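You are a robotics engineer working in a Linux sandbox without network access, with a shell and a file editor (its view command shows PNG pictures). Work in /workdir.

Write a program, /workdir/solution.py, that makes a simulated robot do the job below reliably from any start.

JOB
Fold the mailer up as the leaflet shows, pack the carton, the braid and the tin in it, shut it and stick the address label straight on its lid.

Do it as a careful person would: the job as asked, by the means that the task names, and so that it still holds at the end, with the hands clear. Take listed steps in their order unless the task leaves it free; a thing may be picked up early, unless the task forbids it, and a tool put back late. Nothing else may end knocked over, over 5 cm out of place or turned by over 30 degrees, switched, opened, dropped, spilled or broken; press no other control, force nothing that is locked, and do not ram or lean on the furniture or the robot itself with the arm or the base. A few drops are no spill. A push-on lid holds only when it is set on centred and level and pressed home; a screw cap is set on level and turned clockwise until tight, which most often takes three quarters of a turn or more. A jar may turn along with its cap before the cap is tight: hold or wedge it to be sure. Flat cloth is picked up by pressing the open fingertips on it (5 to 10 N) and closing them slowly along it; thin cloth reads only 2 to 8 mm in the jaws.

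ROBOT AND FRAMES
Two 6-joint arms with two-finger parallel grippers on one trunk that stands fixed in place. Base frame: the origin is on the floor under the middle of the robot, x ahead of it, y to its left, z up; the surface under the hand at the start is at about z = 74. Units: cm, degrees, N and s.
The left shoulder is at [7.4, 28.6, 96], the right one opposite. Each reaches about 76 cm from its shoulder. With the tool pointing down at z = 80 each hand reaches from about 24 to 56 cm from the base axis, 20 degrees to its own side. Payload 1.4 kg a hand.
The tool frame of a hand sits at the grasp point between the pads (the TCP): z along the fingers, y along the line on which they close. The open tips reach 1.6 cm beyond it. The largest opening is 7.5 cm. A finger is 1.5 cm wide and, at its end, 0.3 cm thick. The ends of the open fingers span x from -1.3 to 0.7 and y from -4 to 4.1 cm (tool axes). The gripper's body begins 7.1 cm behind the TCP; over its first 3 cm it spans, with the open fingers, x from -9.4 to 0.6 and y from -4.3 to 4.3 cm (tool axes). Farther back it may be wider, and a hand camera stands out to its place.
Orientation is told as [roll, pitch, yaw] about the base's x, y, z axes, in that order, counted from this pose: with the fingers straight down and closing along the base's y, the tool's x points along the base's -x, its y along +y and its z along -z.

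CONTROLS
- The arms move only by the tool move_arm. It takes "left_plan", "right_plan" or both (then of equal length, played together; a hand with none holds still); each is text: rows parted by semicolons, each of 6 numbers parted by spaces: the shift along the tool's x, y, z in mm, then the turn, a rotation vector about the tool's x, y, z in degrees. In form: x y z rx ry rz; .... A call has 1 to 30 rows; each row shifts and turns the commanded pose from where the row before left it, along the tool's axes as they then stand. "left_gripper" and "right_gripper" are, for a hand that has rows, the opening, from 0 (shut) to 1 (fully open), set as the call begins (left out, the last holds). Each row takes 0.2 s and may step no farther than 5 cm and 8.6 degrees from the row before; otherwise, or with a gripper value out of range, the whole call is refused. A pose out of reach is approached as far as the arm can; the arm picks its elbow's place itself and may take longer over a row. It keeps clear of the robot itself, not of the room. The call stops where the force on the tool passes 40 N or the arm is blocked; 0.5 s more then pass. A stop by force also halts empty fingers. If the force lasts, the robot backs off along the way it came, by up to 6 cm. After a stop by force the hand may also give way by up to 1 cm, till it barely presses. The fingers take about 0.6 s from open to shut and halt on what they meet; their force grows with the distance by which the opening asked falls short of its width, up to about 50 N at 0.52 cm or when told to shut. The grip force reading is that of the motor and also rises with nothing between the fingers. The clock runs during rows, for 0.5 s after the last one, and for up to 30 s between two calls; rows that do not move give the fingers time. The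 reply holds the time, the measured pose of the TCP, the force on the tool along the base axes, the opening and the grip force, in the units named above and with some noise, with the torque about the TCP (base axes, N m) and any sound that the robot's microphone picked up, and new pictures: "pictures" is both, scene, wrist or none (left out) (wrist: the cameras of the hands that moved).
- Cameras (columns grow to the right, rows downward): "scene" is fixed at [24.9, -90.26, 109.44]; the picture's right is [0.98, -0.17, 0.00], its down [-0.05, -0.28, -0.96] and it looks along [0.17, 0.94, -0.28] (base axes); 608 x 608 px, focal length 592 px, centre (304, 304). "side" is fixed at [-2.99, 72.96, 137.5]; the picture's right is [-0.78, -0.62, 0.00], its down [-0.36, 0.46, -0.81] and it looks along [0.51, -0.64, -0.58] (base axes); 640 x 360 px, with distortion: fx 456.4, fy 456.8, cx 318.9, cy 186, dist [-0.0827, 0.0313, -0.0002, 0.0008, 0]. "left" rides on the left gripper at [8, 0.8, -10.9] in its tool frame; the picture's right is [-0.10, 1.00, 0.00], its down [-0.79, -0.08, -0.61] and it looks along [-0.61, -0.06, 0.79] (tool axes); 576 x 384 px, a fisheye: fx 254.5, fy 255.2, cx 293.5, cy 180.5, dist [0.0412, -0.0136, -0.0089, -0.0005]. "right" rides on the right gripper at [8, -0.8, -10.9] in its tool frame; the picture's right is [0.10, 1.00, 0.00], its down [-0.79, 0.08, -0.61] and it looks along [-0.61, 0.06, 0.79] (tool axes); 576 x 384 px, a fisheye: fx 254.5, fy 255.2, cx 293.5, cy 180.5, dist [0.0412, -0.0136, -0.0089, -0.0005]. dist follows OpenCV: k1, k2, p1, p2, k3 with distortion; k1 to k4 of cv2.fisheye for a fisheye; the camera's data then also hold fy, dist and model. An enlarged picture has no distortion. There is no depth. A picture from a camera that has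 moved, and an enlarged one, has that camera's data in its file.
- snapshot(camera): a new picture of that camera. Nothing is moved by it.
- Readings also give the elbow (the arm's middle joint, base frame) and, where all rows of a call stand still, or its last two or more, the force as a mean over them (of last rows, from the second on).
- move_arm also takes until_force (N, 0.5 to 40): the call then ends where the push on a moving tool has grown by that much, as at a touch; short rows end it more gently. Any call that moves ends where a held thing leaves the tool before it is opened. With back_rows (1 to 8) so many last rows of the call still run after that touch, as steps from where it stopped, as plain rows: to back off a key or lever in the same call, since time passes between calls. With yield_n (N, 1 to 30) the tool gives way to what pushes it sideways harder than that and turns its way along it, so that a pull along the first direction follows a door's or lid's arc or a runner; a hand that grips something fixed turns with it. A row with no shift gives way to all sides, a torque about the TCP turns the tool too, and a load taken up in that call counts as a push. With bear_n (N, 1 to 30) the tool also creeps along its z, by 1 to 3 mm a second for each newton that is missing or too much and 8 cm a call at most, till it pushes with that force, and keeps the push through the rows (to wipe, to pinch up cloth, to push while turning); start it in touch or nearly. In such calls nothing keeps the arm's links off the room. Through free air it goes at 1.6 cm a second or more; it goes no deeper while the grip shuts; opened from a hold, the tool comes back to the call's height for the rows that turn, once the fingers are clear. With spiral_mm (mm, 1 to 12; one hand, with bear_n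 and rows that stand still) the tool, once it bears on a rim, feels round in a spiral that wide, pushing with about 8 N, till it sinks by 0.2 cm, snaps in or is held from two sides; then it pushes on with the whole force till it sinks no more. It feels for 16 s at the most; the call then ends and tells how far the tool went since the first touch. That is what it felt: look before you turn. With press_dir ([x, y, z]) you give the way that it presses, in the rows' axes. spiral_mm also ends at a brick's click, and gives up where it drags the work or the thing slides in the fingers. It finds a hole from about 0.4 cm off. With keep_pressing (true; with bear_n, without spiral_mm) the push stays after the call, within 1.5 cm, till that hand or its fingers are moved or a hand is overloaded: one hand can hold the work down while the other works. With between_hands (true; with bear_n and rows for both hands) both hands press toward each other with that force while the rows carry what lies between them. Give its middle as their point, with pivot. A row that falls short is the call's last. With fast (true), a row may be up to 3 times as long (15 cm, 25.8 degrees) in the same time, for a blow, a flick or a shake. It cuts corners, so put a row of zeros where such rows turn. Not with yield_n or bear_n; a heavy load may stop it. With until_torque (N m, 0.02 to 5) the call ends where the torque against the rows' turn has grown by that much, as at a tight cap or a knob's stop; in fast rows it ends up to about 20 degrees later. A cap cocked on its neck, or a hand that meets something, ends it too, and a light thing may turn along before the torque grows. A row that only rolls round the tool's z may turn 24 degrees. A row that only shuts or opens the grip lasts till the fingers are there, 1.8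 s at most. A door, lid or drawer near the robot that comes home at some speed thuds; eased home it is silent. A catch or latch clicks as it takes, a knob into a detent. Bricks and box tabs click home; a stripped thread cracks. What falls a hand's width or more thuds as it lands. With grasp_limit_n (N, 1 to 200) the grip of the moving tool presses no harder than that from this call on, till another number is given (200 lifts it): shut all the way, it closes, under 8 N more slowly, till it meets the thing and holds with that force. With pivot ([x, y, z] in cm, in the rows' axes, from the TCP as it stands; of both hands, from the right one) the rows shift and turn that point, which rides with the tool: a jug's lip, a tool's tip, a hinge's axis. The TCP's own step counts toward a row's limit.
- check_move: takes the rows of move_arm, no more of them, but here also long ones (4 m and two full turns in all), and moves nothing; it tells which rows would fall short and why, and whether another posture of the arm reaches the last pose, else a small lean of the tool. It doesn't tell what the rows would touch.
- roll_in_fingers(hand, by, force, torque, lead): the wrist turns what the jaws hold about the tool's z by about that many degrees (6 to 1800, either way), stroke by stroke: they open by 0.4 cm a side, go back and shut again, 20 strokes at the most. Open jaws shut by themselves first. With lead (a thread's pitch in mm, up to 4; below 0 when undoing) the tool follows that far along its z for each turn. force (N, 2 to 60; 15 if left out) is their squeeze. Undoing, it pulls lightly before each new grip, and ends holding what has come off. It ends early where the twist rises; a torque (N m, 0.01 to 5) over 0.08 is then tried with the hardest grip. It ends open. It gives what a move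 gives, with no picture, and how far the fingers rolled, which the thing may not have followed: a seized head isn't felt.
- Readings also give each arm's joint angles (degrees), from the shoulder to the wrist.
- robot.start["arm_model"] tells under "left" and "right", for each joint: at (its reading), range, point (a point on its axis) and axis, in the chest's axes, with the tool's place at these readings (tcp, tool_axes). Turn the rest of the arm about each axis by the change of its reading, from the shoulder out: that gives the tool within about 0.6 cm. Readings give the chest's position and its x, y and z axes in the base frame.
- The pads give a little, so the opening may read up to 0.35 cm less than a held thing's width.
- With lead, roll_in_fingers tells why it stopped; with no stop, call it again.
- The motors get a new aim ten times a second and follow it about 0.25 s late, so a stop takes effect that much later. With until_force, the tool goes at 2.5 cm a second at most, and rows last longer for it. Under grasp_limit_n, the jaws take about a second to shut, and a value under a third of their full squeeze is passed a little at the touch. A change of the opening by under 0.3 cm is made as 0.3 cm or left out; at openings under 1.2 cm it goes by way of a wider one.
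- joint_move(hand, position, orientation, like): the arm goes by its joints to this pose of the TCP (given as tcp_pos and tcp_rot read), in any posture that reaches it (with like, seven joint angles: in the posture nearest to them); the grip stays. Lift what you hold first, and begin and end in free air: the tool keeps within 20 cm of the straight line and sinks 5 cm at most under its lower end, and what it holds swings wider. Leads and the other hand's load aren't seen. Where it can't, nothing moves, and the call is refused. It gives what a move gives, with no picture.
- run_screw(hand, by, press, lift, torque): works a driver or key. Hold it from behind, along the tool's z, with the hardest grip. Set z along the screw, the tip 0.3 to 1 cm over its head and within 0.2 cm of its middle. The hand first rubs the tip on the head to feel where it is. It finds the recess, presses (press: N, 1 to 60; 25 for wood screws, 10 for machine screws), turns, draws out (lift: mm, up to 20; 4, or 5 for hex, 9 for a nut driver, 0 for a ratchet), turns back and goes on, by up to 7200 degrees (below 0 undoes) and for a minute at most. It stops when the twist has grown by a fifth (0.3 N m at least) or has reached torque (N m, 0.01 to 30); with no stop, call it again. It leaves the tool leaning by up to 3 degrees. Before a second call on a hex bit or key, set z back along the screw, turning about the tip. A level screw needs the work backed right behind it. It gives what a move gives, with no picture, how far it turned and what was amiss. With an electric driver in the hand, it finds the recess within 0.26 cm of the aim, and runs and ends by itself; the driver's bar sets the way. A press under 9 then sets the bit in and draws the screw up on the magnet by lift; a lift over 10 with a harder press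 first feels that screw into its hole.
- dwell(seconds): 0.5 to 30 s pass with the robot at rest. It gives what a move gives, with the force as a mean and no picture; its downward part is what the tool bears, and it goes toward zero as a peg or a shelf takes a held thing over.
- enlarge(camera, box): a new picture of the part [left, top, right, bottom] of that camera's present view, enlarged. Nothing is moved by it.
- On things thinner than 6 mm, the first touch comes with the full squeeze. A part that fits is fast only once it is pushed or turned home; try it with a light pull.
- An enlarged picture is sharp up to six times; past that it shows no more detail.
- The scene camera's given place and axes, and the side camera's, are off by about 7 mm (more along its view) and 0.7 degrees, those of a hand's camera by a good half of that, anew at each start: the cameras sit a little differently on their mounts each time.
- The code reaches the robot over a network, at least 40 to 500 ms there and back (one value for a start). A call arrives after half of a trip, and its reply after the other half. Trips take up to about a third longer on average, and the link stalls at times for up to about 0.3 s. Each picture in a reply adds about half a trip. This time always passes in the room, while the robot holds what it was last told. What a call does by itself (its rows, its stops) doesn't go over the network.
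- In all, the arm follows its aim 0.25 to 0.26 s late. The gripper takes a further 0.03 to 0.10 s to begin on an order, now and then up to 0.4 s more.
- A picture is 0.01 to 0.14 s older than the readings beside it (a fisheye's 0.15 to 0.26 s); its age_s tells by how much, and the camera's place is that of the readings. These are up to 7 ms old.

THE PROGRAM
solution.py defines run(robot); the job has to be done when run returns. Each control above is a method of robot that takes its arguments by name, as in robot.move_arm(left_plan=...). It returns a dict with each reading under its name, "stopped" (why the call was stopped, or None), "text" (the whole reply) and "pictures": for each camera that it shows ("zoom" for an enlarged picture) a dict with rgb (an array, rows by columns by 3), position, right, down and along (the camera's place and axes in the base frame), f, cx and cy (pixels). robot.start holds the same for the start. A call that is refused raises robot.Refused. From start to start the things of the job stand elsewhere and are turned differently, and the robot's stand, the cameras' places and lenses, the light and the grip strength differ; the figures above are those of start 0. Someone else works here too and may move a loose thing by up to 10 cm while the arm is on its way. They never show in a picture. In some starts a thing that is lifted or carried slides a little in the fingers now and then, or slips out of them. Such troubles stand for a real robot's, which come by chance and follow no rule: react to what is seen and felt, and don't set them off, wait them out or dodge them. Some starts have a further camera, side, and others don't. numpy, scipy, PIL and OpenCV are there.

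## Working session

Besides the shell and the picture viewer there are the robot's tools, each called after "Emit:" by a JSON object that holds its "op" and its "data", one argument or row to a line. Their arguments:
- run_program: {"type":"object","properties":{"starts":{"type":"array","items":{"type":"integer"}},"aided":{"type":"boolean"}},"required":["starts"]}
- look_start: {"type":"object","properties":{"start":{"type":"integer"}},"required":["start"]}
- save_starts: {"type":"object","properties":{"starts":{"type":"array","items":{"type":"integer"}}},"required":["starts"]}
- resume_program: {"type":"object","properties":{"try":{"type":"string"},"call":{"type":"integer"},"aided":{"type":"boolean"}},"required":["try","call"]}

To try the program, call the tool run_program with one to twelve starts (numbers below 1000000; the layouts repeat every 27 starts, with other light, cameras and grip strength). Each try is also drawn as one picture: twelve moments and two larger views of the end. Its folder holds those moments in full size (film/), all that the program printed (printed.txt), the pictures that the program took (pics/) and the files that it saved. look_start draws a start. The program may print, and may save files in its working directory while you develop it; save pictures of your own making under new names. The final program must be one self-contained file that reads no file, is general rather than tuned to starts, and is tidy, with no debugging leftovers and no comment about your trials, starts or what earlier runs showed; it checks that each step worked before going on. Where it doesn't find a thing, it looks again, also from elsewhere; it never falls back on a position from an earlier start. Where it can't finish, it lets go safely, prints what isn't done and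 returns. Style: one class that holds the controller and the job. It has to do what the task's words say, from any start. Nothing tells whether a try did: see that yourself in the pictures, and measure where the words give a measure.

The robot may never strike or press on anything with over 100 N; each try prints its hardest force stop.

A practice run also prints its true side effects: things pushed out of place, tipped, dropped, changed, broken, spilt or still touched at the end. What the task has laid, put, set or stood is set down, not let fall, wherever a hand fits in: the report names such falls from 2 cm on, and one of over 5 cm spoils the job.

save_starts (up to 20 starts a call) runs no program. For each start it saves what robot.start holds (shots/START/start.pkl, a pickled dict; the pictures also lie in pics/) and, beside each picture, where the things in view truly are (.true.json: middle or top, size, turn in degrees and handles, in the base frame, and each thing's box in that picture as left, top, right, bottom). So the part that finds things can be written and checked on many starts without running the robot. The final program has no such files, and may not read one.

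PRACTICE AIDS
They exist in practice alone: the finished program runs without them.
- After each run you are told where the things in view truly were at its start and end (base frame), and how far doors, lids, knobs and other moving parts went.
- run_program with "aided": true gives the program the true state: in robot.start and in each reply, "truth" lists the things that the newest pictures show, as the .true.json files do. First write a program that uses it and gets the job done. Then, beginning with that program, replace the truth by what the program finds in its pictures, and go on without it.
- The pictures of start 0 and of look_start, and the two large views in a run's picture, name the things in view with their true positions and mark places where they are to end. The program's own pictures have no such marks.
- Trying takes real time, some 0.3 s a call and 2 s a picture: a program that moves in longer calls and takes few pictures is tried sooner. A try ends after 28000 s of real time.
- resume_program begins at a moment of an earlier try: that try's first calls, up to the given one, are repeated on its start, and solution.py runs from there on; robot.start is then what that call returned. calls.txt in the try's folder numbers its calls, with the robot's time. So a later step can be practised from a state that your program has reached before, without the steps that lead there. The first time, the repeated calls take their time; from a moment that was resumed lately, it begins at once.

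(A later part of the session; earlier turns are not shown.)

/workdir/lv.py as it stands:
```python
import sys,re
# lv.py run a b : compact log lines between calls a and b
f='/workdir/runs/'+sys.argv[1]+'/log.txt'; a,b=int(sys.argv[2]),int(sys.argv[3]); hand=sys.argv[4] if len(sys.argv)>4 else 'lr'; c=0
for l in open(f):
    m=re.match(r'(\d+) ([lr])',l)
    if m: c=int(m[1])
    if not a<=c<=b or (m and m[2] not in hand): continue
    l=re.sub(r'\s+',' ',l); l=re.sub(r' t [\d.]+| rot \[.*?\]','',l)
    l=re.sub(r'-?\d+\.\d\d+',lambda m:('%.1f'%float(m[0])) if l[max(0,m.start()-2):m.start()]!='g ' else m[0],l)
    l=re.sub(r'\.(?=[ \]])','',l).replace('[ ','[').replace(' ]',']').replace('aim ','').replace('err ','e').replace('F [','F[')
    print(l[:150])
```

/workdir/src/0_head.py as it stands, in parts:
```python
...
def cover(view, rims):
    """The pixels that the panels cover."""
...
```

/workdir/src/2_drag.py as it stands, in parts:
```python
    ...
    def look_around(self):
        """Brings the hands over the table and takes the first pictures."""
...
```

```bash
cd /workdir && ls runs | tail -3 && grep -h "short" runs/087_start283/log.txt | sed -E 's/ +/ /g' | cut -c1-330; python3 lv.py 087_start283 304 324 | grep -E "==|^32[0-3]" | cut -c1-100
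```

```text
087_start283
087_start95
088_start283
225 l t 406.4 aim [-8.8 -0. 7.14] err [-0.15 -0.14 0.08] rot [0.3 0.4 0.3] F [ 1. -3. 20.] g 0.0 0.0 left hand out of reach, approached as far as the arm can: row 5 (row 5: the arm would meet the other arm; short by 0.5 cm and 1.0 degrees)[54.6, 46.7, 0.0, 72.8, 48.0, 94.1, -39.0]
320 l [-5.5 5.3 13.6] e[0.1 -0.1 -0.2] F[0 2 -0] g 0.59 50.6 
322 r [12.2 4.3 13.2] e[0.0 -0.1 0.1] F[-4 -3 0] g 5.53 0.1 
== fold_tuck from call 323 real 924 
```

Emit:
{"op": "run_program", "data": {
  "starts": [304,333,366,394,422,450,478,507]
}}

```text
start 304: the program ran to its end; ended at 748 s after 390 calls; force stops 0; side effects: parcel label is still touched; picture: runs/089_start304/film.png
truly, at the start (base frame, cm): mailer middle [33.7, 1.6, 74.1], turned -82.0 degrees; carton middle [42.6, -32.0, 75.2], turned 92.0 degrees; mailer inside top [34.1, 1.6, 74.3], turned -82.0 degrees; braid middle [34.4, -31.8, 75.2], turned 85.0 degrees; tin middle [26.1, -31.6, 75.2], turned 97.0 degrees; address label middle [36.9, 37.2, 81.5], turned -68.0 degrees; mailer right inner wall middle [36.5, -19.1, 74.1], turned to 0.0 degrees (shut 90.0, open 0.0); mailer front wall middle [25.0, 0.4, 74.1], turned to -0.0 degrees (shut 90.0, open 0.0); mailer left front ear middle [23.7, 11.6, 74.1], turned to -0.0 degrees (shut 90.0, open 0.0); mailer right wall top middle [36.0, -15.3, 74.1], turned to 0.0 degrees (shut 90.0, open 0.0); mailer left outer wall middle [32.0, 14.5, 74.1], turned to -0.0 degrees (shut 90.0, open 0.0); mailer right outer wall middle [35.4, -11.3, 74.1], turned to -0.0 degrees (shut 90.0, open 0.0); order tray middle [34.4, -31.8, 74.6], turned 89.0 degrees; mailer left wall top middle [31.5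, 18.4, 74.1], turned to 0.0 degrees (shut 90.0, open 0.0); mailer right back ear middle [43.8, -8.5, 74.1], turned to 0.0 degrees (shut 90.0, open 0.0); mailer right front ear middle [26.6, -10.7, 74.1], turned to -0.0 degrees (shut 90.0, open 0.0)
truly, at the end (base frame, cm): mailer middle [45.2, -5.8, 74.1], turned -85.0 degrees; carton middle [45.6, -3.2, 75.1], turned -175.0 degrees; mailer inside top [45.6, -5.8, 74.3], turned -85.0 degrees; tin middle [44.4, -3.4, 76.7], turned 32.0 degrees; address label middle [47.3, -8.6, 87.2], turned -85.0 degrees; mailer lid middle [45.2, -5.8, 81.2], turned to 91.5 degrees (shut 90.0, open 0.0); mailer right wall top middle [46.0, -14.8, 81.5], turned to 87.2 degrees (shut 90.0, open 0.0); mailer right lid wing middle [46.1, -13.4, 78.6], turned to 103.0 degrees (shut 90.0, open 0.0); mailer tuck flap middle [40.3, -6.3, 77.7], turned to 88.1 degrees (shut 90.0, open 0.0); mailer front wall middle [40.0, -6.3, 77.8], turned to 89.3 degrees (shut 90.0, open 0.0); mailer right back ear middle [48.7, -14.6, 77.6], turned to 90.0 degrees (shut 90.0, open 0.0); mailer right outer wall middle [46.0, -15.2, 77.8], turned to 89.7 degrees (shut 90.0, open 0.0); mailer right front ear middle [43.1, -15.0, 77.7], turned to 90.0 degrees (shut 90.0, open 0.0); mailer back wall middle [50.2, -5.4, 77.8], turned to 91.0 degrees (shut 90.0, open 0.0); mailer left wall top middle [44.4, 3.1, 81.5], turned to 87.6 degrees (shut 90.0, open 0.0); mailer left lid wing middle [44.8, 1.7, 78.6], turned to 103.2 degrees (shut 90.0, open 0.0)
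truly, parts that move: mailer right inner wall turns from 90 (shut) to 0 (open) degrees: 0 at the start, 0 to 110.3 on the way, 92.2 at the end; mailer front wall turns from 90 (shut) to 0 (open) degrees: -0 at the start, -0 to 147.3 on the way, 89.3 at the end; mailer left front ear turns from 90 (shut) to 0 (open) degrees: -0 at the start, -28.1 to 172 on the way, 90 at the end; mailer right wall top turns from 90 (shut) to 0 (open) degrees: 0 at the start, 0 to 98 on the way, 87.2 at the end; mailer left outer wall turns from 90 (shut) to 0 (open) degrees: -0 at the start, -0 to 90.4 on the way, 89.7 at the end; mailer right outer wall turns from 90 (shut) to 0 (open) degrees: -0 at the start, -0 to 90.4 on the way, 89.7 at the end; mailer left wall top turns from 90 (shut) to 0 (open) degrees: 0 at the start, 0 to 99.1 on the way, 87.6 at the end; mailer right back ear turns from 90 (shut) to 0 (open) degrees: 0 at the start, 0 to 172 on the way, 90 at the end

start 333: the program ran to its end; ended at 803 s after 424 calls; force stops 0; side effects: none; picture: runs/089_start333/film.png
truly, at the start (base frame, cm): mailer middle [42.6, -3.6, 74.1], turned -108.0 degrees; carton middle [48.4, -42.0, 75.2], turned 94.0 degrees; mailer inside top [43.0, -3.7, 74.3], turned -108.0 degrees; braid middle [40.2, -42.1, 75.2], turned 87.0 degrees; tin middle [31.9, -42.2, 75.2], turned 99.0 degrees; address label middle [44.7, 29.9, 81.5], turned -89.0 degrees; label feeder middle [48.8, 30.0, 77.7], turned -89.0 degrees; mailer right inner wall middle [36.0, -23.4, 74.1], turned to 0.0 degrees (shut 90.0, open 0.0); mailer right wall top middle [37.3, -19.7, 74.1], turned to 0.0 degrees (shut 90.0, open 0.0); mailer right outer wall middle [38.5, -15.9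, 74.1], turned to -0.0 degrees (shut 90.0, open 0.0); mailer right front ear middle [30.9, -11.5, 74.1], turned to -0.0 degrees (shut 90.0, open 0.0); order tray middle [40.2, -42.1, 74.6], turned 91.0 degrees; mailer right back ear middle [47.3, -17.0, 74.1], turned to 0.0 degrees (shut 90.0, open 0.0); mailer left inner wall middle [49.3, 16.2, 74.1], turned to 0.0 degrees (shut 90.0, open 0.0); mailer left front ear middle [38.0, 9.9, 74.1], turned to -0.0 degrees (shut 90.0, open 0.0); mailer left wall top middle [48.0, 12.6, 74.1], turned to 0.0 degrees (shut 90.0, open 0.0)
truly, at the end (base frame, cm): mailer middle [41.9, -5.5, 74.1], turned -80.0 degrees; carton middle [42.3, -2.7, 75.1], turned -170.0 degrees; mailer inside top [42.3, -5.5, 74.3], turned -80.0 degrees; braid middle [42.6, -8.8, 75.1], turned -169.0 degrees; tin middle [41.8, -3.2, 76.7], turned 179.0 degrees; address label middle [43.2, -8.0, 81.4], turned -80.0 degrees; mailer right wall top middle [43.4, -14.4, 81.5], turned to 88.1 degrees (shut 90.0, open 0.0); mailer right front ear middle [40.6, -14.9, 77.7], turned to 89.5 degrees (shut 90.0, open 0.0); mailer right lid wing middle [43.4, -13.0, 78.6], turned to 103.0 degrees (shut 90.0, open 0.0); mailer right outer wall middle [43.5, -14.7, 77.8], turned to 89.6 degrees (shut 90.0, open 0.0); mailer right inner wall middle [43.4, -14.0, 77.9], turned to 91.3 degrees (shut 90.0, open 0.0); mailer right back ear middle [46.2, -13.9, 77.6], turned to 89.5 degrees (shut 90.0, open 0.0); mailer left wall top middle [40.3, 3.3, 81.5], turned to 86.7 degrees (shut 90.0, open 0.0); mailer lid middle [41.9, -5.5, 81.2], turned to 91.5 degrees (shut 90.0, open 0.0); mailer left outer wall middle [40.2, 3.7, 77.8], turned to 89.6 degrees (shut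 90.0, open 0.0); mailer left front ear middle [37.4, 2.8, 77.7], turned to 89.5 degrees (shut 90.0, open 0.0)
truly, parts that move: mailer right inner wall turns from 90 (shut) to 0 (open) degrees: 0 at the start, 0 to 111 on the way, 91.3 at the end; mailer right wall top turns from 90 (shut) to 0 (open) degrees: 0 at the start, 0 to 98.4 on the way, 88.1 at the end; mailer right outer wall turns from 90 (shut) to 0 (open) degrees: -0 at the start, -0 to 90.5 on the way, 89.6 at the end; mailer right front ear turns from 90 (shut) to 0 (open) degrees: -0 at the start, -26.7 to 172 on the way, 89.5 at the end; mailer right back ear turns from 90 (shut) to 0 (open) degrees: 0 at the start, 0 to 172 on the way, 89.5 at the end; mailer left inner wall turns from 90 (shut) to 0 (open) degrees: 0 at the start, 0 to 110.9 on the way, 92.8 at the end; mailer left front ear turns from 90 (shut) to 0 (open) degrees: -0 at the start, -26.7 to 172 on the way, 89.5 at the end; mailer left wall top turns from 90 (shut) to 0 (open) degrees: 0 at the start, 0 to 99 on the way, 86.7 at the end

start 366: the program ran to its end; ended at 616 s after 327 calls; force stops 0; side effects: parcel tin is still touched; picture: runs/089_start366/film.png
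truly, at the start (base frame, cm): mailer middle [47.8, 5.3, 74.1], turned -64.0 degrees; carton middle [58.6, -28.9, 75.2], turned 96.0 degrees; mailer inside top [48.1, 5.5, 74.3], turned -64.0 degrees; braid middle [50.4, -29.3, 75.2], turned 89.0 degrees; tin middle [42.1, -29.8, 75.2], turned 101.0 degrees; address label middle [50.3, 43.8, 81.5], turned -76.0 degrees; mailer right front ear middle [44.9, -8.6, 74.1], turned to -0.0 degrees (shut 90.0, open 0.0); mailer front wall middle [39.9, 1.5, 74.1], turned to 0.0 degrees (shut 90.0, open 0.0); mailer right outer wall middle [53.4, -6.4, 74.1], turned to -0.0 degrees (shut 90.0, open 0.0); mailer left inner wall middle [38.7, 24.1, 74.1], turned to 0.0 degrees (shut 90.0, open 0.0); mailer right wall top middle [55.2, -10.0, 74.1], turned to 0.0 degrees (shut 90.0, open 0.0); order tray middle [50.4, -29.3, 74.6], turned 93.0 degrees; mailer left front ear middle [35.1, 11.7, 74.1], turned to -0.0 degrees (shut 90.0, open 0.0); mailer right inner wall middle [56.9, -13.5, 74.1], turned to 0.0 degrees (shut 90.0, open 0.0); label feeder middle [54.2, 44.8, 77.7], turned -76.0 degrees; mailer left wall top middle [40.4, 20.6, 74.1], turned to 0.0 degrees (shut 90.0, open 0.0)
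truly, at the end (base frame, cm): mailer middle [44.4, 7.0, 74.1], turned -96.0 degrees; carton middle [45.5, 10.0, 75.1], turned 175.0 degrees; mailer inside top [44.8, 6.9, 74.3], turned -96.0 degrees; braid middle [44.7, 3.5, 75.1], turned 172.0 degrees; tin middle [43.7, 8.7, 84.4], turned 86.0 degrees; address label middle [50.3, 43.8, 81.5], turned -76.0 degrees; mailer lid middle [49.7, 6.4, 86.4], turned to -1.1 degrees (shut 90.0, open 0.0); mailer front wall middle [39.2, 7.5, 77.8], turned to 89.3 degrees (shut 90.0, open 0.0); mailer left wall top middle [45.3, 15.9, 81.5], turned to 86.8 degrees (shut 90.0, open 0.0); mailer left inner wall middle [45.3, 15.6, 77.9], turned to 92.6 degrees (shut 90.0, open 0.0); mailer back wall middle [49.5, 6.4, 77.8], turned to 89.4 degrees (shut 90.0, open 0.0); mailer left front ear middle [42.5, 16.2, 77.7], turned to 89.5 degrees (shut 90.0, open 0.0); mailer left outer wall middle [45.4, 16.3, 77.8], turned to 89.6 degrees (shut 90.0, open 0.0); mailer right wall top middle [43.4, -2.0, 81.5], turned to 89.5 degrees (shut 90.0, open 0.0); mailer left lid wing middle [50.9, 17.2, 86.3], turned to 0.1 degrees (shut 90.0, open 0.0); mailer tuck flap middle [50.0, 6.4, 94.7], turned to -0.0 degrees (shut 90.0, open 0.0)
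truly, parts that move: mailer right front ear turns from 90 (shut) to 0 (open) degrees: -0 at the start, -30.9 to 172 on the way, 89.5 at the end; mailer front wall turns from 90 (shut) to 0 (open) degrees: 0 at the start, 0 to 147.9 on the way, 89.3 at the end; mailer right outer wall turns from 90 (shut) to 0 (open) degrees: -0 at the start, -0 to 90.5 on the way, 89.6 at the end; mailer left inner wall turns from 90 (shut) to 0 (open) degrees: 0 at the start, 0 to 110.7 on the way, 92.6 at the end; mailer right wall top turns from 90 (shut) to 0 (open) degrees: 0 at the start, -0.5 to 95.2 on the way, 89.5 at the end; mailer left front ear turns from 90 (shut) to 0 (open) degrees: -0 at the start, -30.9 to 172 on the way, 89.5 at the end; mailer right inner wall turns from 90 (shut) to 0 (open) degrees: 0 at the start, -0.5 to 111 on the way, 89.9 at the end; mailer left wall top turns from 90 (shut) to 0 (open) degrees: 0 at the start, 0 to 98.9 on the way, 86.8 at the end

start 394: the program ran to its end; ended at 692 s after 397 calls; force stops 0; side effects: none; picture: runs/089_start394/film.png
truly, at the start (base frame, cm): mailer middle [43.4, -3.7, 74.1], turned -81.0 degrees; carton middle [60.0, -40.3, 75.2], turned 98.0 degrees; mailer inside top [43.8, -3.6, 74.3], turned -81.0 degrees; braid middle [51.9, -41.0, 75.2], turned 91.0 degrees; tin middle [43.6, -41.8, 75.2], turned 103.0 degrees; address label middle [48.0, 32.3, 81.5], turned -116.0 degrees; label feeder middle [51.6, 30.5, 77.7], turned -116.0 degrees; mailer left inner wall middle [40.3, 17.0, 74.1], turned to 0.0 degrees (shut 90.0, open 0.0); mailer left wall top middle [40.9, 13.1, 74.1], turned to 0.0 degrees (shut 90.0, open 0.0); mailer left outer wall middle [41.5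, 9.2, 74.1], turned to -0.0 degrees (shut 90.0, open 0.0); mailer left front ear middle [33.2, 6.2, 74.1], turned to -0.0 degrees (shut 90.0, open 0.0); order tray middle [51.9, -41.0, 74.6], turned 95.0 degrees; mailer left back ear middle [50.3, 8.8, 74.1], turned to 0.0 degrees (shut 90.0, open 0.0)
truly, at the end (base frame, cm): mailer middle [42.3, -5.3, 74.1], turned -84.0 degrees; carton middle [43.0, -2.5, 75.1], turned -173.0 degrees; mailer inside top [42.7, -5.2, 74.3], turned -84.0 degrees; braid middle [43.4, -8.6, 75.1], turned -174.0 degrees; tin middle [43.0, -2.8, 76.7], turned 120.0 degrees; address label middle [43.1, -7.3, 81.4], turned -84.0 degrees; mailer right wall top middle [43.3, -14.2, 81.5], turned to 89.5 degrees (shut 90.0, open 0.0); mailer right front ear middle [40.4, -14.5, 77.7], turned to 89.7 degrees (shut 90.0, open 0.0); mailer right lid wing middle [43.4, -12.8, 78.6], turned to 102.8 degrees (shut 90.0, open 0.0); mailer right outer wall middle [43.4, -14.6, 77.8], turned to 89.6 degrees (shut 90.0, open 0.0); mailer right inner wall middle [43.3, -13.9, 77.9], turned to 89.9 degrees (shut 90.0, open 0.0); mailer right back ear middle [46.1, -13.9, 77.6], turned to 89.5 degrees (shut 90.0, open 0.0); mailer left wall top middle [41.3, 3.7, 81.5], turned to 89.3 degrees (shut 90.0, open 0.0); mailer lid middle [42.4, -5.3, 81.2], turned to 91.5 degrees (shut 90.0, open 0.0); mailer left outer wall middle [41.3, 4.0, 77.8], turned to 89.6 degrees (shut 90.0, open 0.0); mailer left front ear middle [38.4, 3.3, 77.7], turned to 89.7 degrees (shut 90.0, open 0.0)
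truly, parts that move: mailer left inner wall turns from 90 (shut) to 0 (open) degrees: 0 at the start, 0 to 108.2 on the way, 90.1 at the end; mailer left wall top turns from 90 (shut) to 0 (open) degrees: 0 at the start, 0 to 99.3 on the way, 89.3 at the end; mailer left outer wall turns from 90 (shut) to 0 (open) degrees: -0 at the start, -0 to 90.4 on the way, 89.6 at the end; mailer left front ear turns from 90 (shut) to 0 (open) degrees: -0 at the start, -27.9 to 172 on the way, 89.7 at the end; mailer left back ear turns from 90 (shut) to 0 (open) degrees: 0 at the start, 0 to 172 on the way, 89.5 at the end; mailer right front ear turns from 90 (shut) to 0 (open) degrees: -0 at the start, -27.9 to 172 on the way, 89.7 at the end; mailer right wall top turns from 90 (shut) to 0 (open) degrees: 0 at the start, 0 to 98.9 on the way, 89.5 at the end; mailer right inner wall turns from 90 (shut) to 0 (open) degrees: 0 at the start, 0 to 110.9 on the way, 89.9 at the end

start 422: the program ran to its end; ended at 753 s after 401 calls; force stops 0; side effects: none; picture: runs/089_start422/film.png
truly, at the start (base frame, cm): mailer middle [40.7, -9.7, 74.1], turned -37.0 degrees; carton middle [45.3, -36.3, 75.2], turned -123.0 degrees; mailer inside top [40.9, -9.4, 74.3], turned -37.0 degrees; braid middle [51.9, -41.1, 75.2], turned -130.0 degrees; tin middle [58.6, -46.0, 75.2], turned -118.0 degrees; address label middle [43.9, 29.1, 81.5], turned -56.0 degrees; mailer left wall top middle [27.2, 0.6, 74.1], turned to -0.0 degrees (shut 90.0, open 0.0); mailer left inner wall middle [24.1, 3.0, 74.1], turned to -0.0 degrees (shut 90.0, open 0.0); mailer left outer wall middle [30.4, -1.8, 74.1], turned to -0.0 degrees (shut 90.0, open 0.0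); mailer left back ear middle [37.0, 4.0, 74.1], turned to 0.0 degrees (shut 90.0, open 0.0); mailer left front ear middle [26.5, -9.7, 74.1], turned to -0.0 degrees (shut 90.0, open 0.0); mailer left lid wing middle [42.6, 10.7, 74.1], turned to 0.0 degrees (shut 90.0, open 0.0); mailer back wall middle [46.0, -2.7, 74.1], turned to -0.0 degrees (shut 90.0, open 0.0); mailer front wall middle [35.4, -16.6, 74.1], turned to 0.0 degrees (shut 90.0, open 0.0); mailer lid middle [51.3, 4.2, 74.1], turned to -0.0 degrees (shut 90.0, open 0.0); mailer right back ear middle [54.9, -9.6, 74.1], turned to 0.0 degrees (shut 90.0, open 0.0)
truly, at the end (base frame, cm): mailer middle [41.7, -5.7, 74.1], turned -84.0 degrees; carton middle [42.0, -3.2, 75.1], turned -176.0 degrees; mailer inside top [42.1, -5.7, 74.3], turned -84.0 degrees; braid middle [42.4, -9.1, 75.1], turned -175.0 degrees; tin middle [42.0, -3.3, 76.7], turned -104.0 degrees; address label middle [42.5, -8.3, 81.4], turned -84.0 degrees; mailer right wall top middle [42.5, -14.7, 81.5], turned to 86.5 degrees (shut 90.0, open 0.0); mailer right front ear middle [39.6, -15.0, 77.7], turned to 89.5 degrees (shut 90.0, open 0.0); mailer right outer wall middle [42.6, -15.1, 77.8], turned to 89.6 degrees (shut 90.0, open 0.0); mailer right lid wing middle [42.6, -13.3, 78.6], turned to 103.0 degrees (shut 90.0, open 0.0); mailer right inner wall middle [42.5, -14.3, 77.9], turned to 92.9 degrees (shut 90.0, open 0.0); mailer right back ear middle [45.3, -14.4, 77.6], turned to 89.5 degrees (shut 90.0, open 0.0); mailer left wall top middle [40.8, 3.2, 81.5], turned to 86.5 degrees (shut 90.0, open 0.0); mailer lid middle [41.7, -5.7, 81.2], turned to 91.5 degrees (shut 90.0, open 0.0); mailer left outer wall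 middle [40.8, 3.6, 77.8], turned to 89.6 degrees (shut 90.0, open 0.0); mailer left front ear middle [37.9, 2.9, 77.7], turned to 89.5 degrees (shut 90.0, open 0.0)
truly, parts that move: mailer left wall top turns from 90 (shut) to 0 (open) degrees: -0 at the start, -0 to 99 on the way, 86.5 at the end; mailer left inner wall turns from 90 (shut) to 0 (open) degrees: -0 at the start, -0 to 110.4 on the way, 92.9 at the end; mailer left outer wall turns from 90 (shut) to 0 (open) degrees: -0 at the start, -0 to 90.4 on the way, 89.6 at the end; mailer left back ear turns from 90 (shut) to 0 (open) degrees: 0 at the start, 0 to 172 on the way, 89.5 at the end; mailer left front ear turns from 90 (shut) to 0 (open) degrees: -0 at the start, -27.9 to 172 on the way, 89.5 at the end; mailer left lid wing turns from 90 (shut) to 0 (open) degrees: 0 at the start, 0 to 172 on the way, 103.2 at the end; mailer back wall turns from 90 (shut) to 0 (open) degrees: -0 at the start, -0 to 91.1 on the way, 91 at the end; mailer front wall turns from 90 (shut) to 0 (open) degrees: 0 at the start, 0 to 147.2 on the way, 89.3 at the end

start 450: the program ran to its end; ended at 749 s after 417 calls; force stops 0; side effects: none; picture: runs/089_start450/film.png
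truly, at the start (base frame, cm): mailer middle [44.4, 11.9, 74.1], turned -68.0 degrees; carton middle [37.1, -23.8, 75.2], turned -89.0 degrees; mailer inside top [44.8, 12.0, 74.3], turned -68.0 degrees; braid middle [45.3, -24.1, 75.2], turned -96.0 degrees; tin middle [53.6, -24.4, 75.2], turned -84.0 degrees; address label middle [40.7, 51.5, 81.5], turned -99.0 degrees; mailer left front ear middle [32.1, 19.0, 74.1], turned to -0.0 degrees (shut 90.0, open 0.0); mailer front wall middle [36.3, 8.5, 74.1], turned to 0.0 degrees (shut 90.0, open 0.0); mailer left outer wall middle [39.5, 23.9, 74.1], turned to -0.0 degrees (shut 90.0, open 0.0); mailer left wall top middle [38.0, 27.6, 74.1], turned to 0.0 degrees (shut 90.0, open 0.0); mailer left inner wall middle [36.5, 31.2, 74.1], turned to 0.0 degrees (shut 90.0, open 0.0); mailer left back ear middle [48.1, 25.6, 74.1], turned to 0.0 degrees (shut 90.0, open 0.0); mailer right front ear middle [40.7, -1.9, 74.1], turned to -0.0 degrees (shut 90.0, open 0.0); mailer back wall middle [52.6, 15.2, 74.1], turned to -0.0 degrees (shut 90.0, open 0.0); mailer right outer wall middle [49.3, -0.2, 74.1], turned to -0.0 degrees (shut 90.0, open 0.0); order tray middle [45.3, -24.1, 74.6], turned -92.0 degrees
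truly, at the end (base frame, cm): mailer middle [41.9, 2.2, 74.1], turned -109.0 degrees; carton middle [42.7, 4.7, 75.1], turned 161.0 degrees; braid middle [41.4, -1.3, 75.1], turned 161.0 degrees; tin middle [43.3, 4.2, 76.7], turned -111.0 degrees; address label middle [41.4, -0.1, 81.4], turned -109.0 degrees; mailer right wall top middle [38.9, -6.3, 81.4], turned to 91.5 degrees (shut 90.0, open 0.0); mailer right front ear middle [36.1, -5.4, 77.7], turned to 89.8 degrees (shut 90.0, open 0.0); mailer right lid wing middle [39.6, -5.1, 78.6], turned to 102.9 degrees (shut 90.0, open 0.0); mailer right outer wall middle [38.7, -6.7, 77.8], turned to 89.6 degrees (shut 90.0, open 0.0); mailer right inner wall middle [39.0, -6.0, 77.9], turned to 87.9 degrees (shut 90.0, open 0.0); mailer right back ear middle [41.5, -7.3, 77.6], turned to 89.5 degrees (shut 90.0, open 0.0); mailer left wall top middle [44.9, 10.7, 81.5], turned to 88.7 degrees (shut 90.0, open 0.0); mailer lid middle [41.9, 2.2, 81.2], turned to 91.5 degrees (shut 90.0, open 0.0); mailer left outer wall middle [45.0, 11.0, 77.8], turned to 89.6 degrees (shut 90.0, open 0.0); mailer left front ear middle [42.1, 11.6, 77.7], turned to 89.9 degrees (shut 90.0, open 0.0); mailer left inner wall middle [44.7, 10.3, 77.9], turned to 90.7 degrees (shut 90.0, open 0.0)
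truly, parts that move: mailer left front ear turns from 90 (shut) to 0 (open) degrees: -0 at the start, -34.7 to 172 on the way, 89.9 at the end; mailer front wall turns from 90 (shut) to 0 (open) degrees: 0 at the start, 0 to 148.8 on the way, 89.3 at the end; mailer left outer wall turns from 90 (shut) to 0 (open) degrees: -0 at the start, -0 to 90.4 on the way, 89.6 at the end; mailer left wall top turns from 90 (shut) to 0 (open) degrees: 0 at the start, 0 to 99.2 on the way, 88.7 at the end; mailer left inner wall turns from 90 (shut) to 0 (open) degrees: 0 at the start, 0 to 110.6 on the way, 90.7 at the end; mailer left back ear turns from 90 (shut) to 0 (open) degrees: 0 at the start, 0 to 172 on the way, 89.5 at the end; mailer right front ear turns from 90 (shut) to 0 (open) degrees: -0 at the start, -34.7 to 172 on the way, 89.8 at the end; mailer back wall turns from 90 (shut) to 0 (open) degrees: -0 at the start, -0 to 91.1 on the way, 91 at the end

start 478: the program ran to its end; ended at 854 s after 418 calls; force stops 0; side effects: none; picture: runs/089_start478/film.png
truly, at the start (base frame, cm): mailer middle [41.7, -7.9, 74.1], turned -116.0 degrees; carton middle [38.6, -39.0, 75.2], turned -116.0 degrees; mailer inside top [42.1, -8.0, 74.3], turned -116.0 degrees; braid middle [45.7, -43.0, 75.2], turned -123.0 degrees; tin middle [53.0, -47.0, 75.2], turned -111.0 degrees; address label middle [48.8, 35.8, 81.5], turned -124.0 degrees; mailer front wall middle [33.9, -4.0, 74.1], turned to 0.0 degrees (shut 90.0, open 0.0); mailer left front ear middle [38.9, 6.1, 74.1], turned to -0.0 degrees (shut 90.0, open 0.0); mailer right front ear middle [29.0, -14.2, 74.1], turned to -0.0 degrees (shut 90.0, open 0.0); mailer left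 outer wall middle [47.5, 3.8, 74.1], turned to -0.0 degrees (shut 90.0, open 0.0); mailer left wall top middle [49.2, 7.4, 74.1], turned to 0.0 degrees (shut 90.0, open 0.0); mailer left inner wall middle [50.9, 10.9, 74.1], turned to 0.0 degrees (shut 90.0, open 0.0); mailer right outer wall middle [36.0, -19.5, 74.1], turned to -0.0 degrees (shut 90.0, open 0.0); mailer back wall middle [49.7, -11.7, 74.1], turned to -0.0 degrees (shut 90.0, open 0.0); mailer left back ear middle [54.5, -1.6, 74.1], turned to 0.0 degrees (shut 90.0, open 0.0); mailer right wall top middle [34.3, -23.1, 74.1], turned to 0.0 degrees (shut 90.0, open 0.0)
truly, at the end (base frame, cm): mailer middle [40.3, -1.7, 74.1], turned -113.0 degrees; carton middle [41.4, 0.8, 75.1], turned 158.0 degrees; mailer inside top [40.6, -1.9, 74.3], turned -113.0 degrees; braid middle [39.2, -5.0, 75.1], turned 157.0 degrees; tin middle [41.6, 0.5, 76.7], turned -121.0 degrees; address label middle [40.2, -4.1, 81.4], turned -112.0 degrees; mailer right wall top middle [36.7, -10.0, 81.5], turned to 87.0 degrees (shut 90.0, open 0.0); mailer right front ear middle [34.1, -8.8, 77.7], turned to 90.0 degrees (shut 90.0, open 0.0); mailer right lid wing middle [37.5, -8.8, 78.6], turned to 103.0 degrees (shut 90.0, open 0.0); mailer right outer wall middle [36.6, -10.3, 77.8], turned to 89.7 degrees (shut 90.0, open 0.0); mailer right inner wall middle [36.9, -9.7, 77.9], turned to 92.4 degrees (shut 90.0, open 0.0); mailer right back ear middle [39.3, -11.1, 77.6], turned to 89.9 degrees (shut 90.0, open 0.0); mailer left wall top middle [43.8, 6.6, 81.5], turned to 89.5 degrees (shut 90.0, open 0.0); mailer lid middle [40.3, -1.7, 81.2], turned to 91.5 degrees (shut 90.0, open 0.0); mailer left outer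 wall middle [44.0, 6.9, 77.8], turned to 89.6 degrees (shut 90.0, open 0.0); mailer left front ear middle [41.1, 7.7, 77.7], turned to 90.0 degrees (shut 90.0, open 0.0)
truly, parts that move: mailer front wall turns from 90 (shut) to 0 (open) degrees: 0 at the start, 0 to 147.3 on the way, 89.3 at the end; mailer left front ear turns from 90 (shut) to 0 (open) degrees: -0 at the start, -28 to 172 on the way, 90 at the end; mailer right front ear turns from 90 (shut) to 0 (open) degrees: -0 at the start, -28 to 172 on the way, 90 at the end; mailer left outer wall turns from 90 (shut) to 0 (open) degrees: -0 at the start, -0 to 90.5 on the way, 89.6 at the end; mailer left wall top turns from 90 (shut) to 0 (open) degrees: 0 at the start, 0 to 98.9 on the way, 89.5 at the end; mailer left inner wall turns from 90 (shut) to 0 (open) degrees: 0 at the start, 0 to 110.9 on the way, 89.9 at the end; mailer right outer wall turns from 90 (shut) to 0 (open) degrees: -0 at the start, -0 to 90.6 on the way, 89.7 at the end; mailer back wall turns from 90 (shut) to 0 (open) degrees: -0 at the start, -0 to 91.1 on the way, 91 at the end

start 507: the program ran to its end; ended at 705 s after 381 calls; force stops 0; side effects: none; picture: runs/089_start507/film.png
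truly, at the start (base frame, cm): mailer middle [32.2, 7.2, 74.1], turned -104.0 degrees; carton middle [32.1, -26.1, 75.2], turned -85.0 degrees; mailer inside top [32.6, 7.1, 74.3], turned -104.0 degrees; braid middle [40.3, -25.8, 75.2], turned -92.0 degrees; tin middle [48.6, -25.6, 75.2], turned -80.0 degrees; address label middle [36.6, 43.3, 81.5], turned -115.0 degrees; mailer front wall middle [23.6, 9.3, 74.1], turned to 0.0 degrees (shut 90.0, open 0.0); mailer left outer wall middle [35.3, 19.8, 74.1], turned to -0.0 degrees (shut 90.0, open 0.0); mailer left front ear middle [26.4, 20.2, 74.1], turned to -0.0 degrees (shut 90.0, open 0.0); mailer back wall middle [40.7, 5.1, 74.1], turned to -0.0 degrees (shut 90.0, open 0.0); mailer left back ear middle [43.3, 16.1, 74.1], turned to 0.0 degrees (shut 90.0, open 0.0); mailer right inner wall middle [27.2, -13.1, 74.1], turned to 0.0 degrees (shut 90.0, open 0.0); mailer left wall top middle [36.2, 23.7, 74.1], turned to 0.0 degrees (shut 90.0, open 0.0); mailer right wall top middle [28.1, -9.3, 74.1], turned to 0.0 degrees (shut 90.0, open 0.0); mailer right outer wall middle [29.1, -5.4, 74.1], turned to -0.0 degrees (shut 90.0, open 0.0); mailer right back ear middle [37.9, -5.8, 74.1], turned to 0.0 degrees (shut 90.0, open 0.0)
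truly, at the end (base frame, cm): mailer middle [45.4, 0.7, 74.1], turned -106.0 degrees; carton middle [46.4, 3.0, 75.1], turned 165.0 degrees; mailer inside top [45.8, 0.6, 74.3], turned -106.0 degrees; braid middle [44.9, -2.8, 75.1], turned 165.0 degrees; tin middle [46.6, 2.8, 76.7], turned -106.0 degrees; address label middle [45.4, -1.3, 81.4], turned -105.0 degrees; mailer right wall top middle [43.0, -8.0, 81.5], turned to 87.1 degrees (shut 90.0, open 0.0); mailer right front ear middle [40.2, -7.2, 77.7], turned to 89.7 degrees (shut 90.0, open 0.0); mailer right lid wing middle [43.6, -6.7, 78.6], turned to 102.9 degrees (shut 90.0, open 0.0); mailer right outer wall middle [42.9, -8.3, 77.8], turned to 89.6 degrees (shut 90.0, open 0.0); mailer right inner wall middle [43.1, -7.6, 77.9], turned to 92.3 degrees (shut 90.0, open 0.0); mailer right back ear middle [45.7, -8.8, 77.6], turned to 89.5 degrees (shut 90.0, open 0.0); mailer left wall top middle [47.8, 9.4, 81.5], turned to 87.3 degrees (shut 90.0, open 0.0); mailer lid middle [45.4, 0.7, 81.2], turned to 91.5 degrees (shut 90.0, open 0.0); mailer left outer wall middle [47.9, 9.7, 77.8], turned to 89.6 degrees (shut 90.0, open 0.0); mailer left front ear middle [45.0, 10.1, 77.7], turned to 89.9 degrees (shut 90.0, open 0.0)
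truly, parts that move: mailer front wall turns from 90 (shut) to 0 (open) degrees: 0 at the start, 0 to 148.5 on the way, 89.3 at the end; mailer left outer wall turns from 90 (shut) to 0 (open) degrees: -0 at the start, -0 to 90.4 on the way, 89.6 at the end; mailer left front ear turns from 90 (shut) to 0 (open) degrees: -0 at the start, -33.8 to 172 on the way, 89.9 at the end; mailer back wall turns from 90 (shut) to 0 (open) degrees: -0 at the start, -0 to 91.1 on the way, 91 at the end; mailer left back ear turns from 90 (shut) to 0 (open) degrees: 0 at the start, 0 to 172 on the way, 89.5 at the end; mailer right inner wall turns from 90 (shut) to 0 (open) degrees: 0 at the start, 0 to 109.3 on the way, 92.3 at the end; mailer left wall top turns from 90 (shut) to 0 (open) degrees: 0 at the start, 0 to 99.1 on the way, 87.3 at the end; mailer right wall top turns from 90 (shut) to 0 (open) degrees: 0 at the start, 0 to 98.9 on the way, 87.1 at the end
```

```bash
cd /workdir && cat > sm2.sh <<'E'
#!/bin/bash
# shorter summary: stages without notes are dropped
python3 /workdir/sm.py "$@" | sed -E 's/ (stand_front|raise_back|roll_[rl]|set_box_aside|wings)@[0-9]+ / /g; s/ (roll_[rl])@[0-9]+ / /g; s/\/0//g; s/,things \[[^]]*\] \[[^]]*\]//; s/(back_ear|front_ear)_([lr])@[0-9]+/\2/g; s/look_around@0://; s/tuck([0-9]+),tuck[0-9]+/t\1/g'
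E
chmod +x sm2.sh; ./sm2.sh 8
```

```text
# 089_start304 edge 18 square_up@11:(39 1.5 -90 0) r:89 l:91,92 l:96 r:98 lock_r@146:click change_hands@170:(38.5 -7.5 -90 0) lock_l@189:click pack@227:c9,c9,c8,IN(-2.8 0.5 1 0.9),b9,b9(-0.0),b8,IN(3.2 -0.1 2 0.7),t0,t2,t0,t0,t2,t0,IN(-8.0 4.7 0.0),t0,t2,t0,t0,t2,t0,IN(-8.4 5.9 0.0),t0,t3,t8,t7,IN(-3.0 -0.6 0.9) fold_tuck@341:t106 shut_lid@349:lid87 stick_label@365:L10,L8,plan(0.1 8 45 -1),L10,L7,held(0.4 -3.4 0.98),ERR Trouble("a pose is out of the left hand's reach") stick_label:1736 lay_label:1707 move:761 drive:1813 drive:723 plan:748 command_for:697 END 390 real 1407
# 089_start333 edge 22 square_up@11:(39 -2.5 -90 0) r:88 l:92 l:91 r:101 lock_r@146:click change_hands@226:(38.5 -0.5 -82.5 0.03) lock_l@245:click pack@282:c8,c9,c8,IN(-3.0 0.6 1 0.9),b8,b9,b9,IN(3.0 -0.1 2 0.8),t10,t10,t8,IN(-3.0 0.3 0.9) fold_tuck@362:t101 shut_lid@370:lid87 stick_label@386:L10,L10,plan(-0.5 0 45 -1),held(0.5 0.9 0.98),stuck(-80.3 1.00) END 424 real 1659
# 089_start366 edge 26 square_up@11:(39 4 -90 0) r:92 l:88 l:95 r:95 lock_r@160:click change_hands@218:(38.5 0 -90 0) lock_l@237:click pack@273:c8,c9,c9,IN(-2.9 0.7 1 0.9),b8,b9,b8,IN(2.3 1.6 -0 0.7),t6,t9,t5,STOP326r,trouble,ERR Blocked('a move was cut short: out of reach') pack:1500 pack_good:1486 set_good_down:1458 go:774 move:761 drive:1813 drive:735 END 327 real 1263
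# 089_start394 edge 28 square_up@11:(39 -2.5 -90 0) r:86 l:83 l:95 r:101 lock_r@146:click change_hands@174:(38.5 -1.5 -87.5 0) lock_l@193:click pack@225:c6,c8,c7,IN(-3.0 1.0 1 0.9),b8,b9,b8,IN(3.0 1.2 -2 0.8),t10,t9,t7,STOP274r,trouble,IN(-7.4 4.4 0.0),t10,t9,t7,IN(-3.0 1.1 0.9) fold_tuck@319:t15,t110 shut_lid@334:lid87 stick_label@350:L10,L10,plan(0.4 8 30 -1),L10,L10,held(-0.1 1.5 0.98),stuck(-84.4 0.89) END 397 real 1363
# 089_start422 edge 28 square_up@11:(39 -1 -90 0) r:83 l:86 l:98 r:96 lock_r@153:click change_hands@178:(38 0 -80 0.03) lock_l@197:click pack@259:c9,c8,c6(-0.1),IN(-3.0 0.3 -1 0.9),b9,b9(-0.1),b8(-0.1),IN(3.2 0.3 1 0.9),t9,t9(-0.1),t7(-0.1),IN(-3.0 0.6 0.9) fold_tuck@339:t110 shut_lid@347:lid87 stick_label@363:L10,L10,plan(-0.5 0 45 -1),held(0.2 0.4 0.98),stuck(-85.5 0.91) END 401 real 1502
# 089_start450 edge 23 square_up@11:(39 11.5 -90 0) r:86 l:71,AGREE0.63,71,AGREE0.63,71,AGREE0.63,71,AGREE0.63 l:93 r:88 lock_r@162:click change_hands@188:(38.5 0 -90 0) lock_l@207:click pack@266:c8,c8(0.0),c6(-0.1),IN(-3.0 0.2 -0 0.9),b8,b9(-0.1),b8,IN(3.1 0.8 0 0.7),t9,t9,t7,IN(-3.1 0.9 0.9) fold_tuck@346:t102 shut_lid@354:lid87 stick_label@370:L10,L5,plan(1.3 0 45 1),L10,L6,held(-0.4 0.2 1.00),stuck(-104.5 0.94) END 417 real 1506
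# 089_start478 edge 28 square_up@11:(39 0 -90 0) r:89 l:85 l:98 r:101 lock_r@153:click change_hands@209:(38.5 0 -85 0) lock_l@228:click pack@267:c5,c8,c7,IN(-3.1 -0.1 -0 0.9),b8,b9(0.0),b9,IN(3.1 0.2 5 0.8),t9,t9,t8,IN(-3.2 0.4 0.9) fold_tuck@347:t102 shut_lid@355:lid87 stick_label@371:L10,L10,plan(1.2 0 45 1),L10,L10,held(-0.5 -1.5 0.98),stuck(-108.7 0.98) END 418 real 1679
# 089_start507 edge 18 square_up@11:(37.75 7 -90 0.12) r:91 l:89 l:92 r:94 lock_r@153:click change_hands@177:(38.5 -5.5 -90 0) lock_l@196:click pack@229:c8,c8,c6,IN(-2.9 0.2 -0 0.9),b8,b9(-0.2),b8(0.1),IN(3.3 0.2 2 0.7),t9,t9(-0.0),t6,IN(-3.1 0.6 0.9) fold_tuck@309:t102 shut_lid@317:lid87 stick_label@334:L9,L7,plan(1.3 0 45 1),L9,L9,held(-0.3 0.1 0.98),stuck(-105.6 0.93) END 381 real 1386
```

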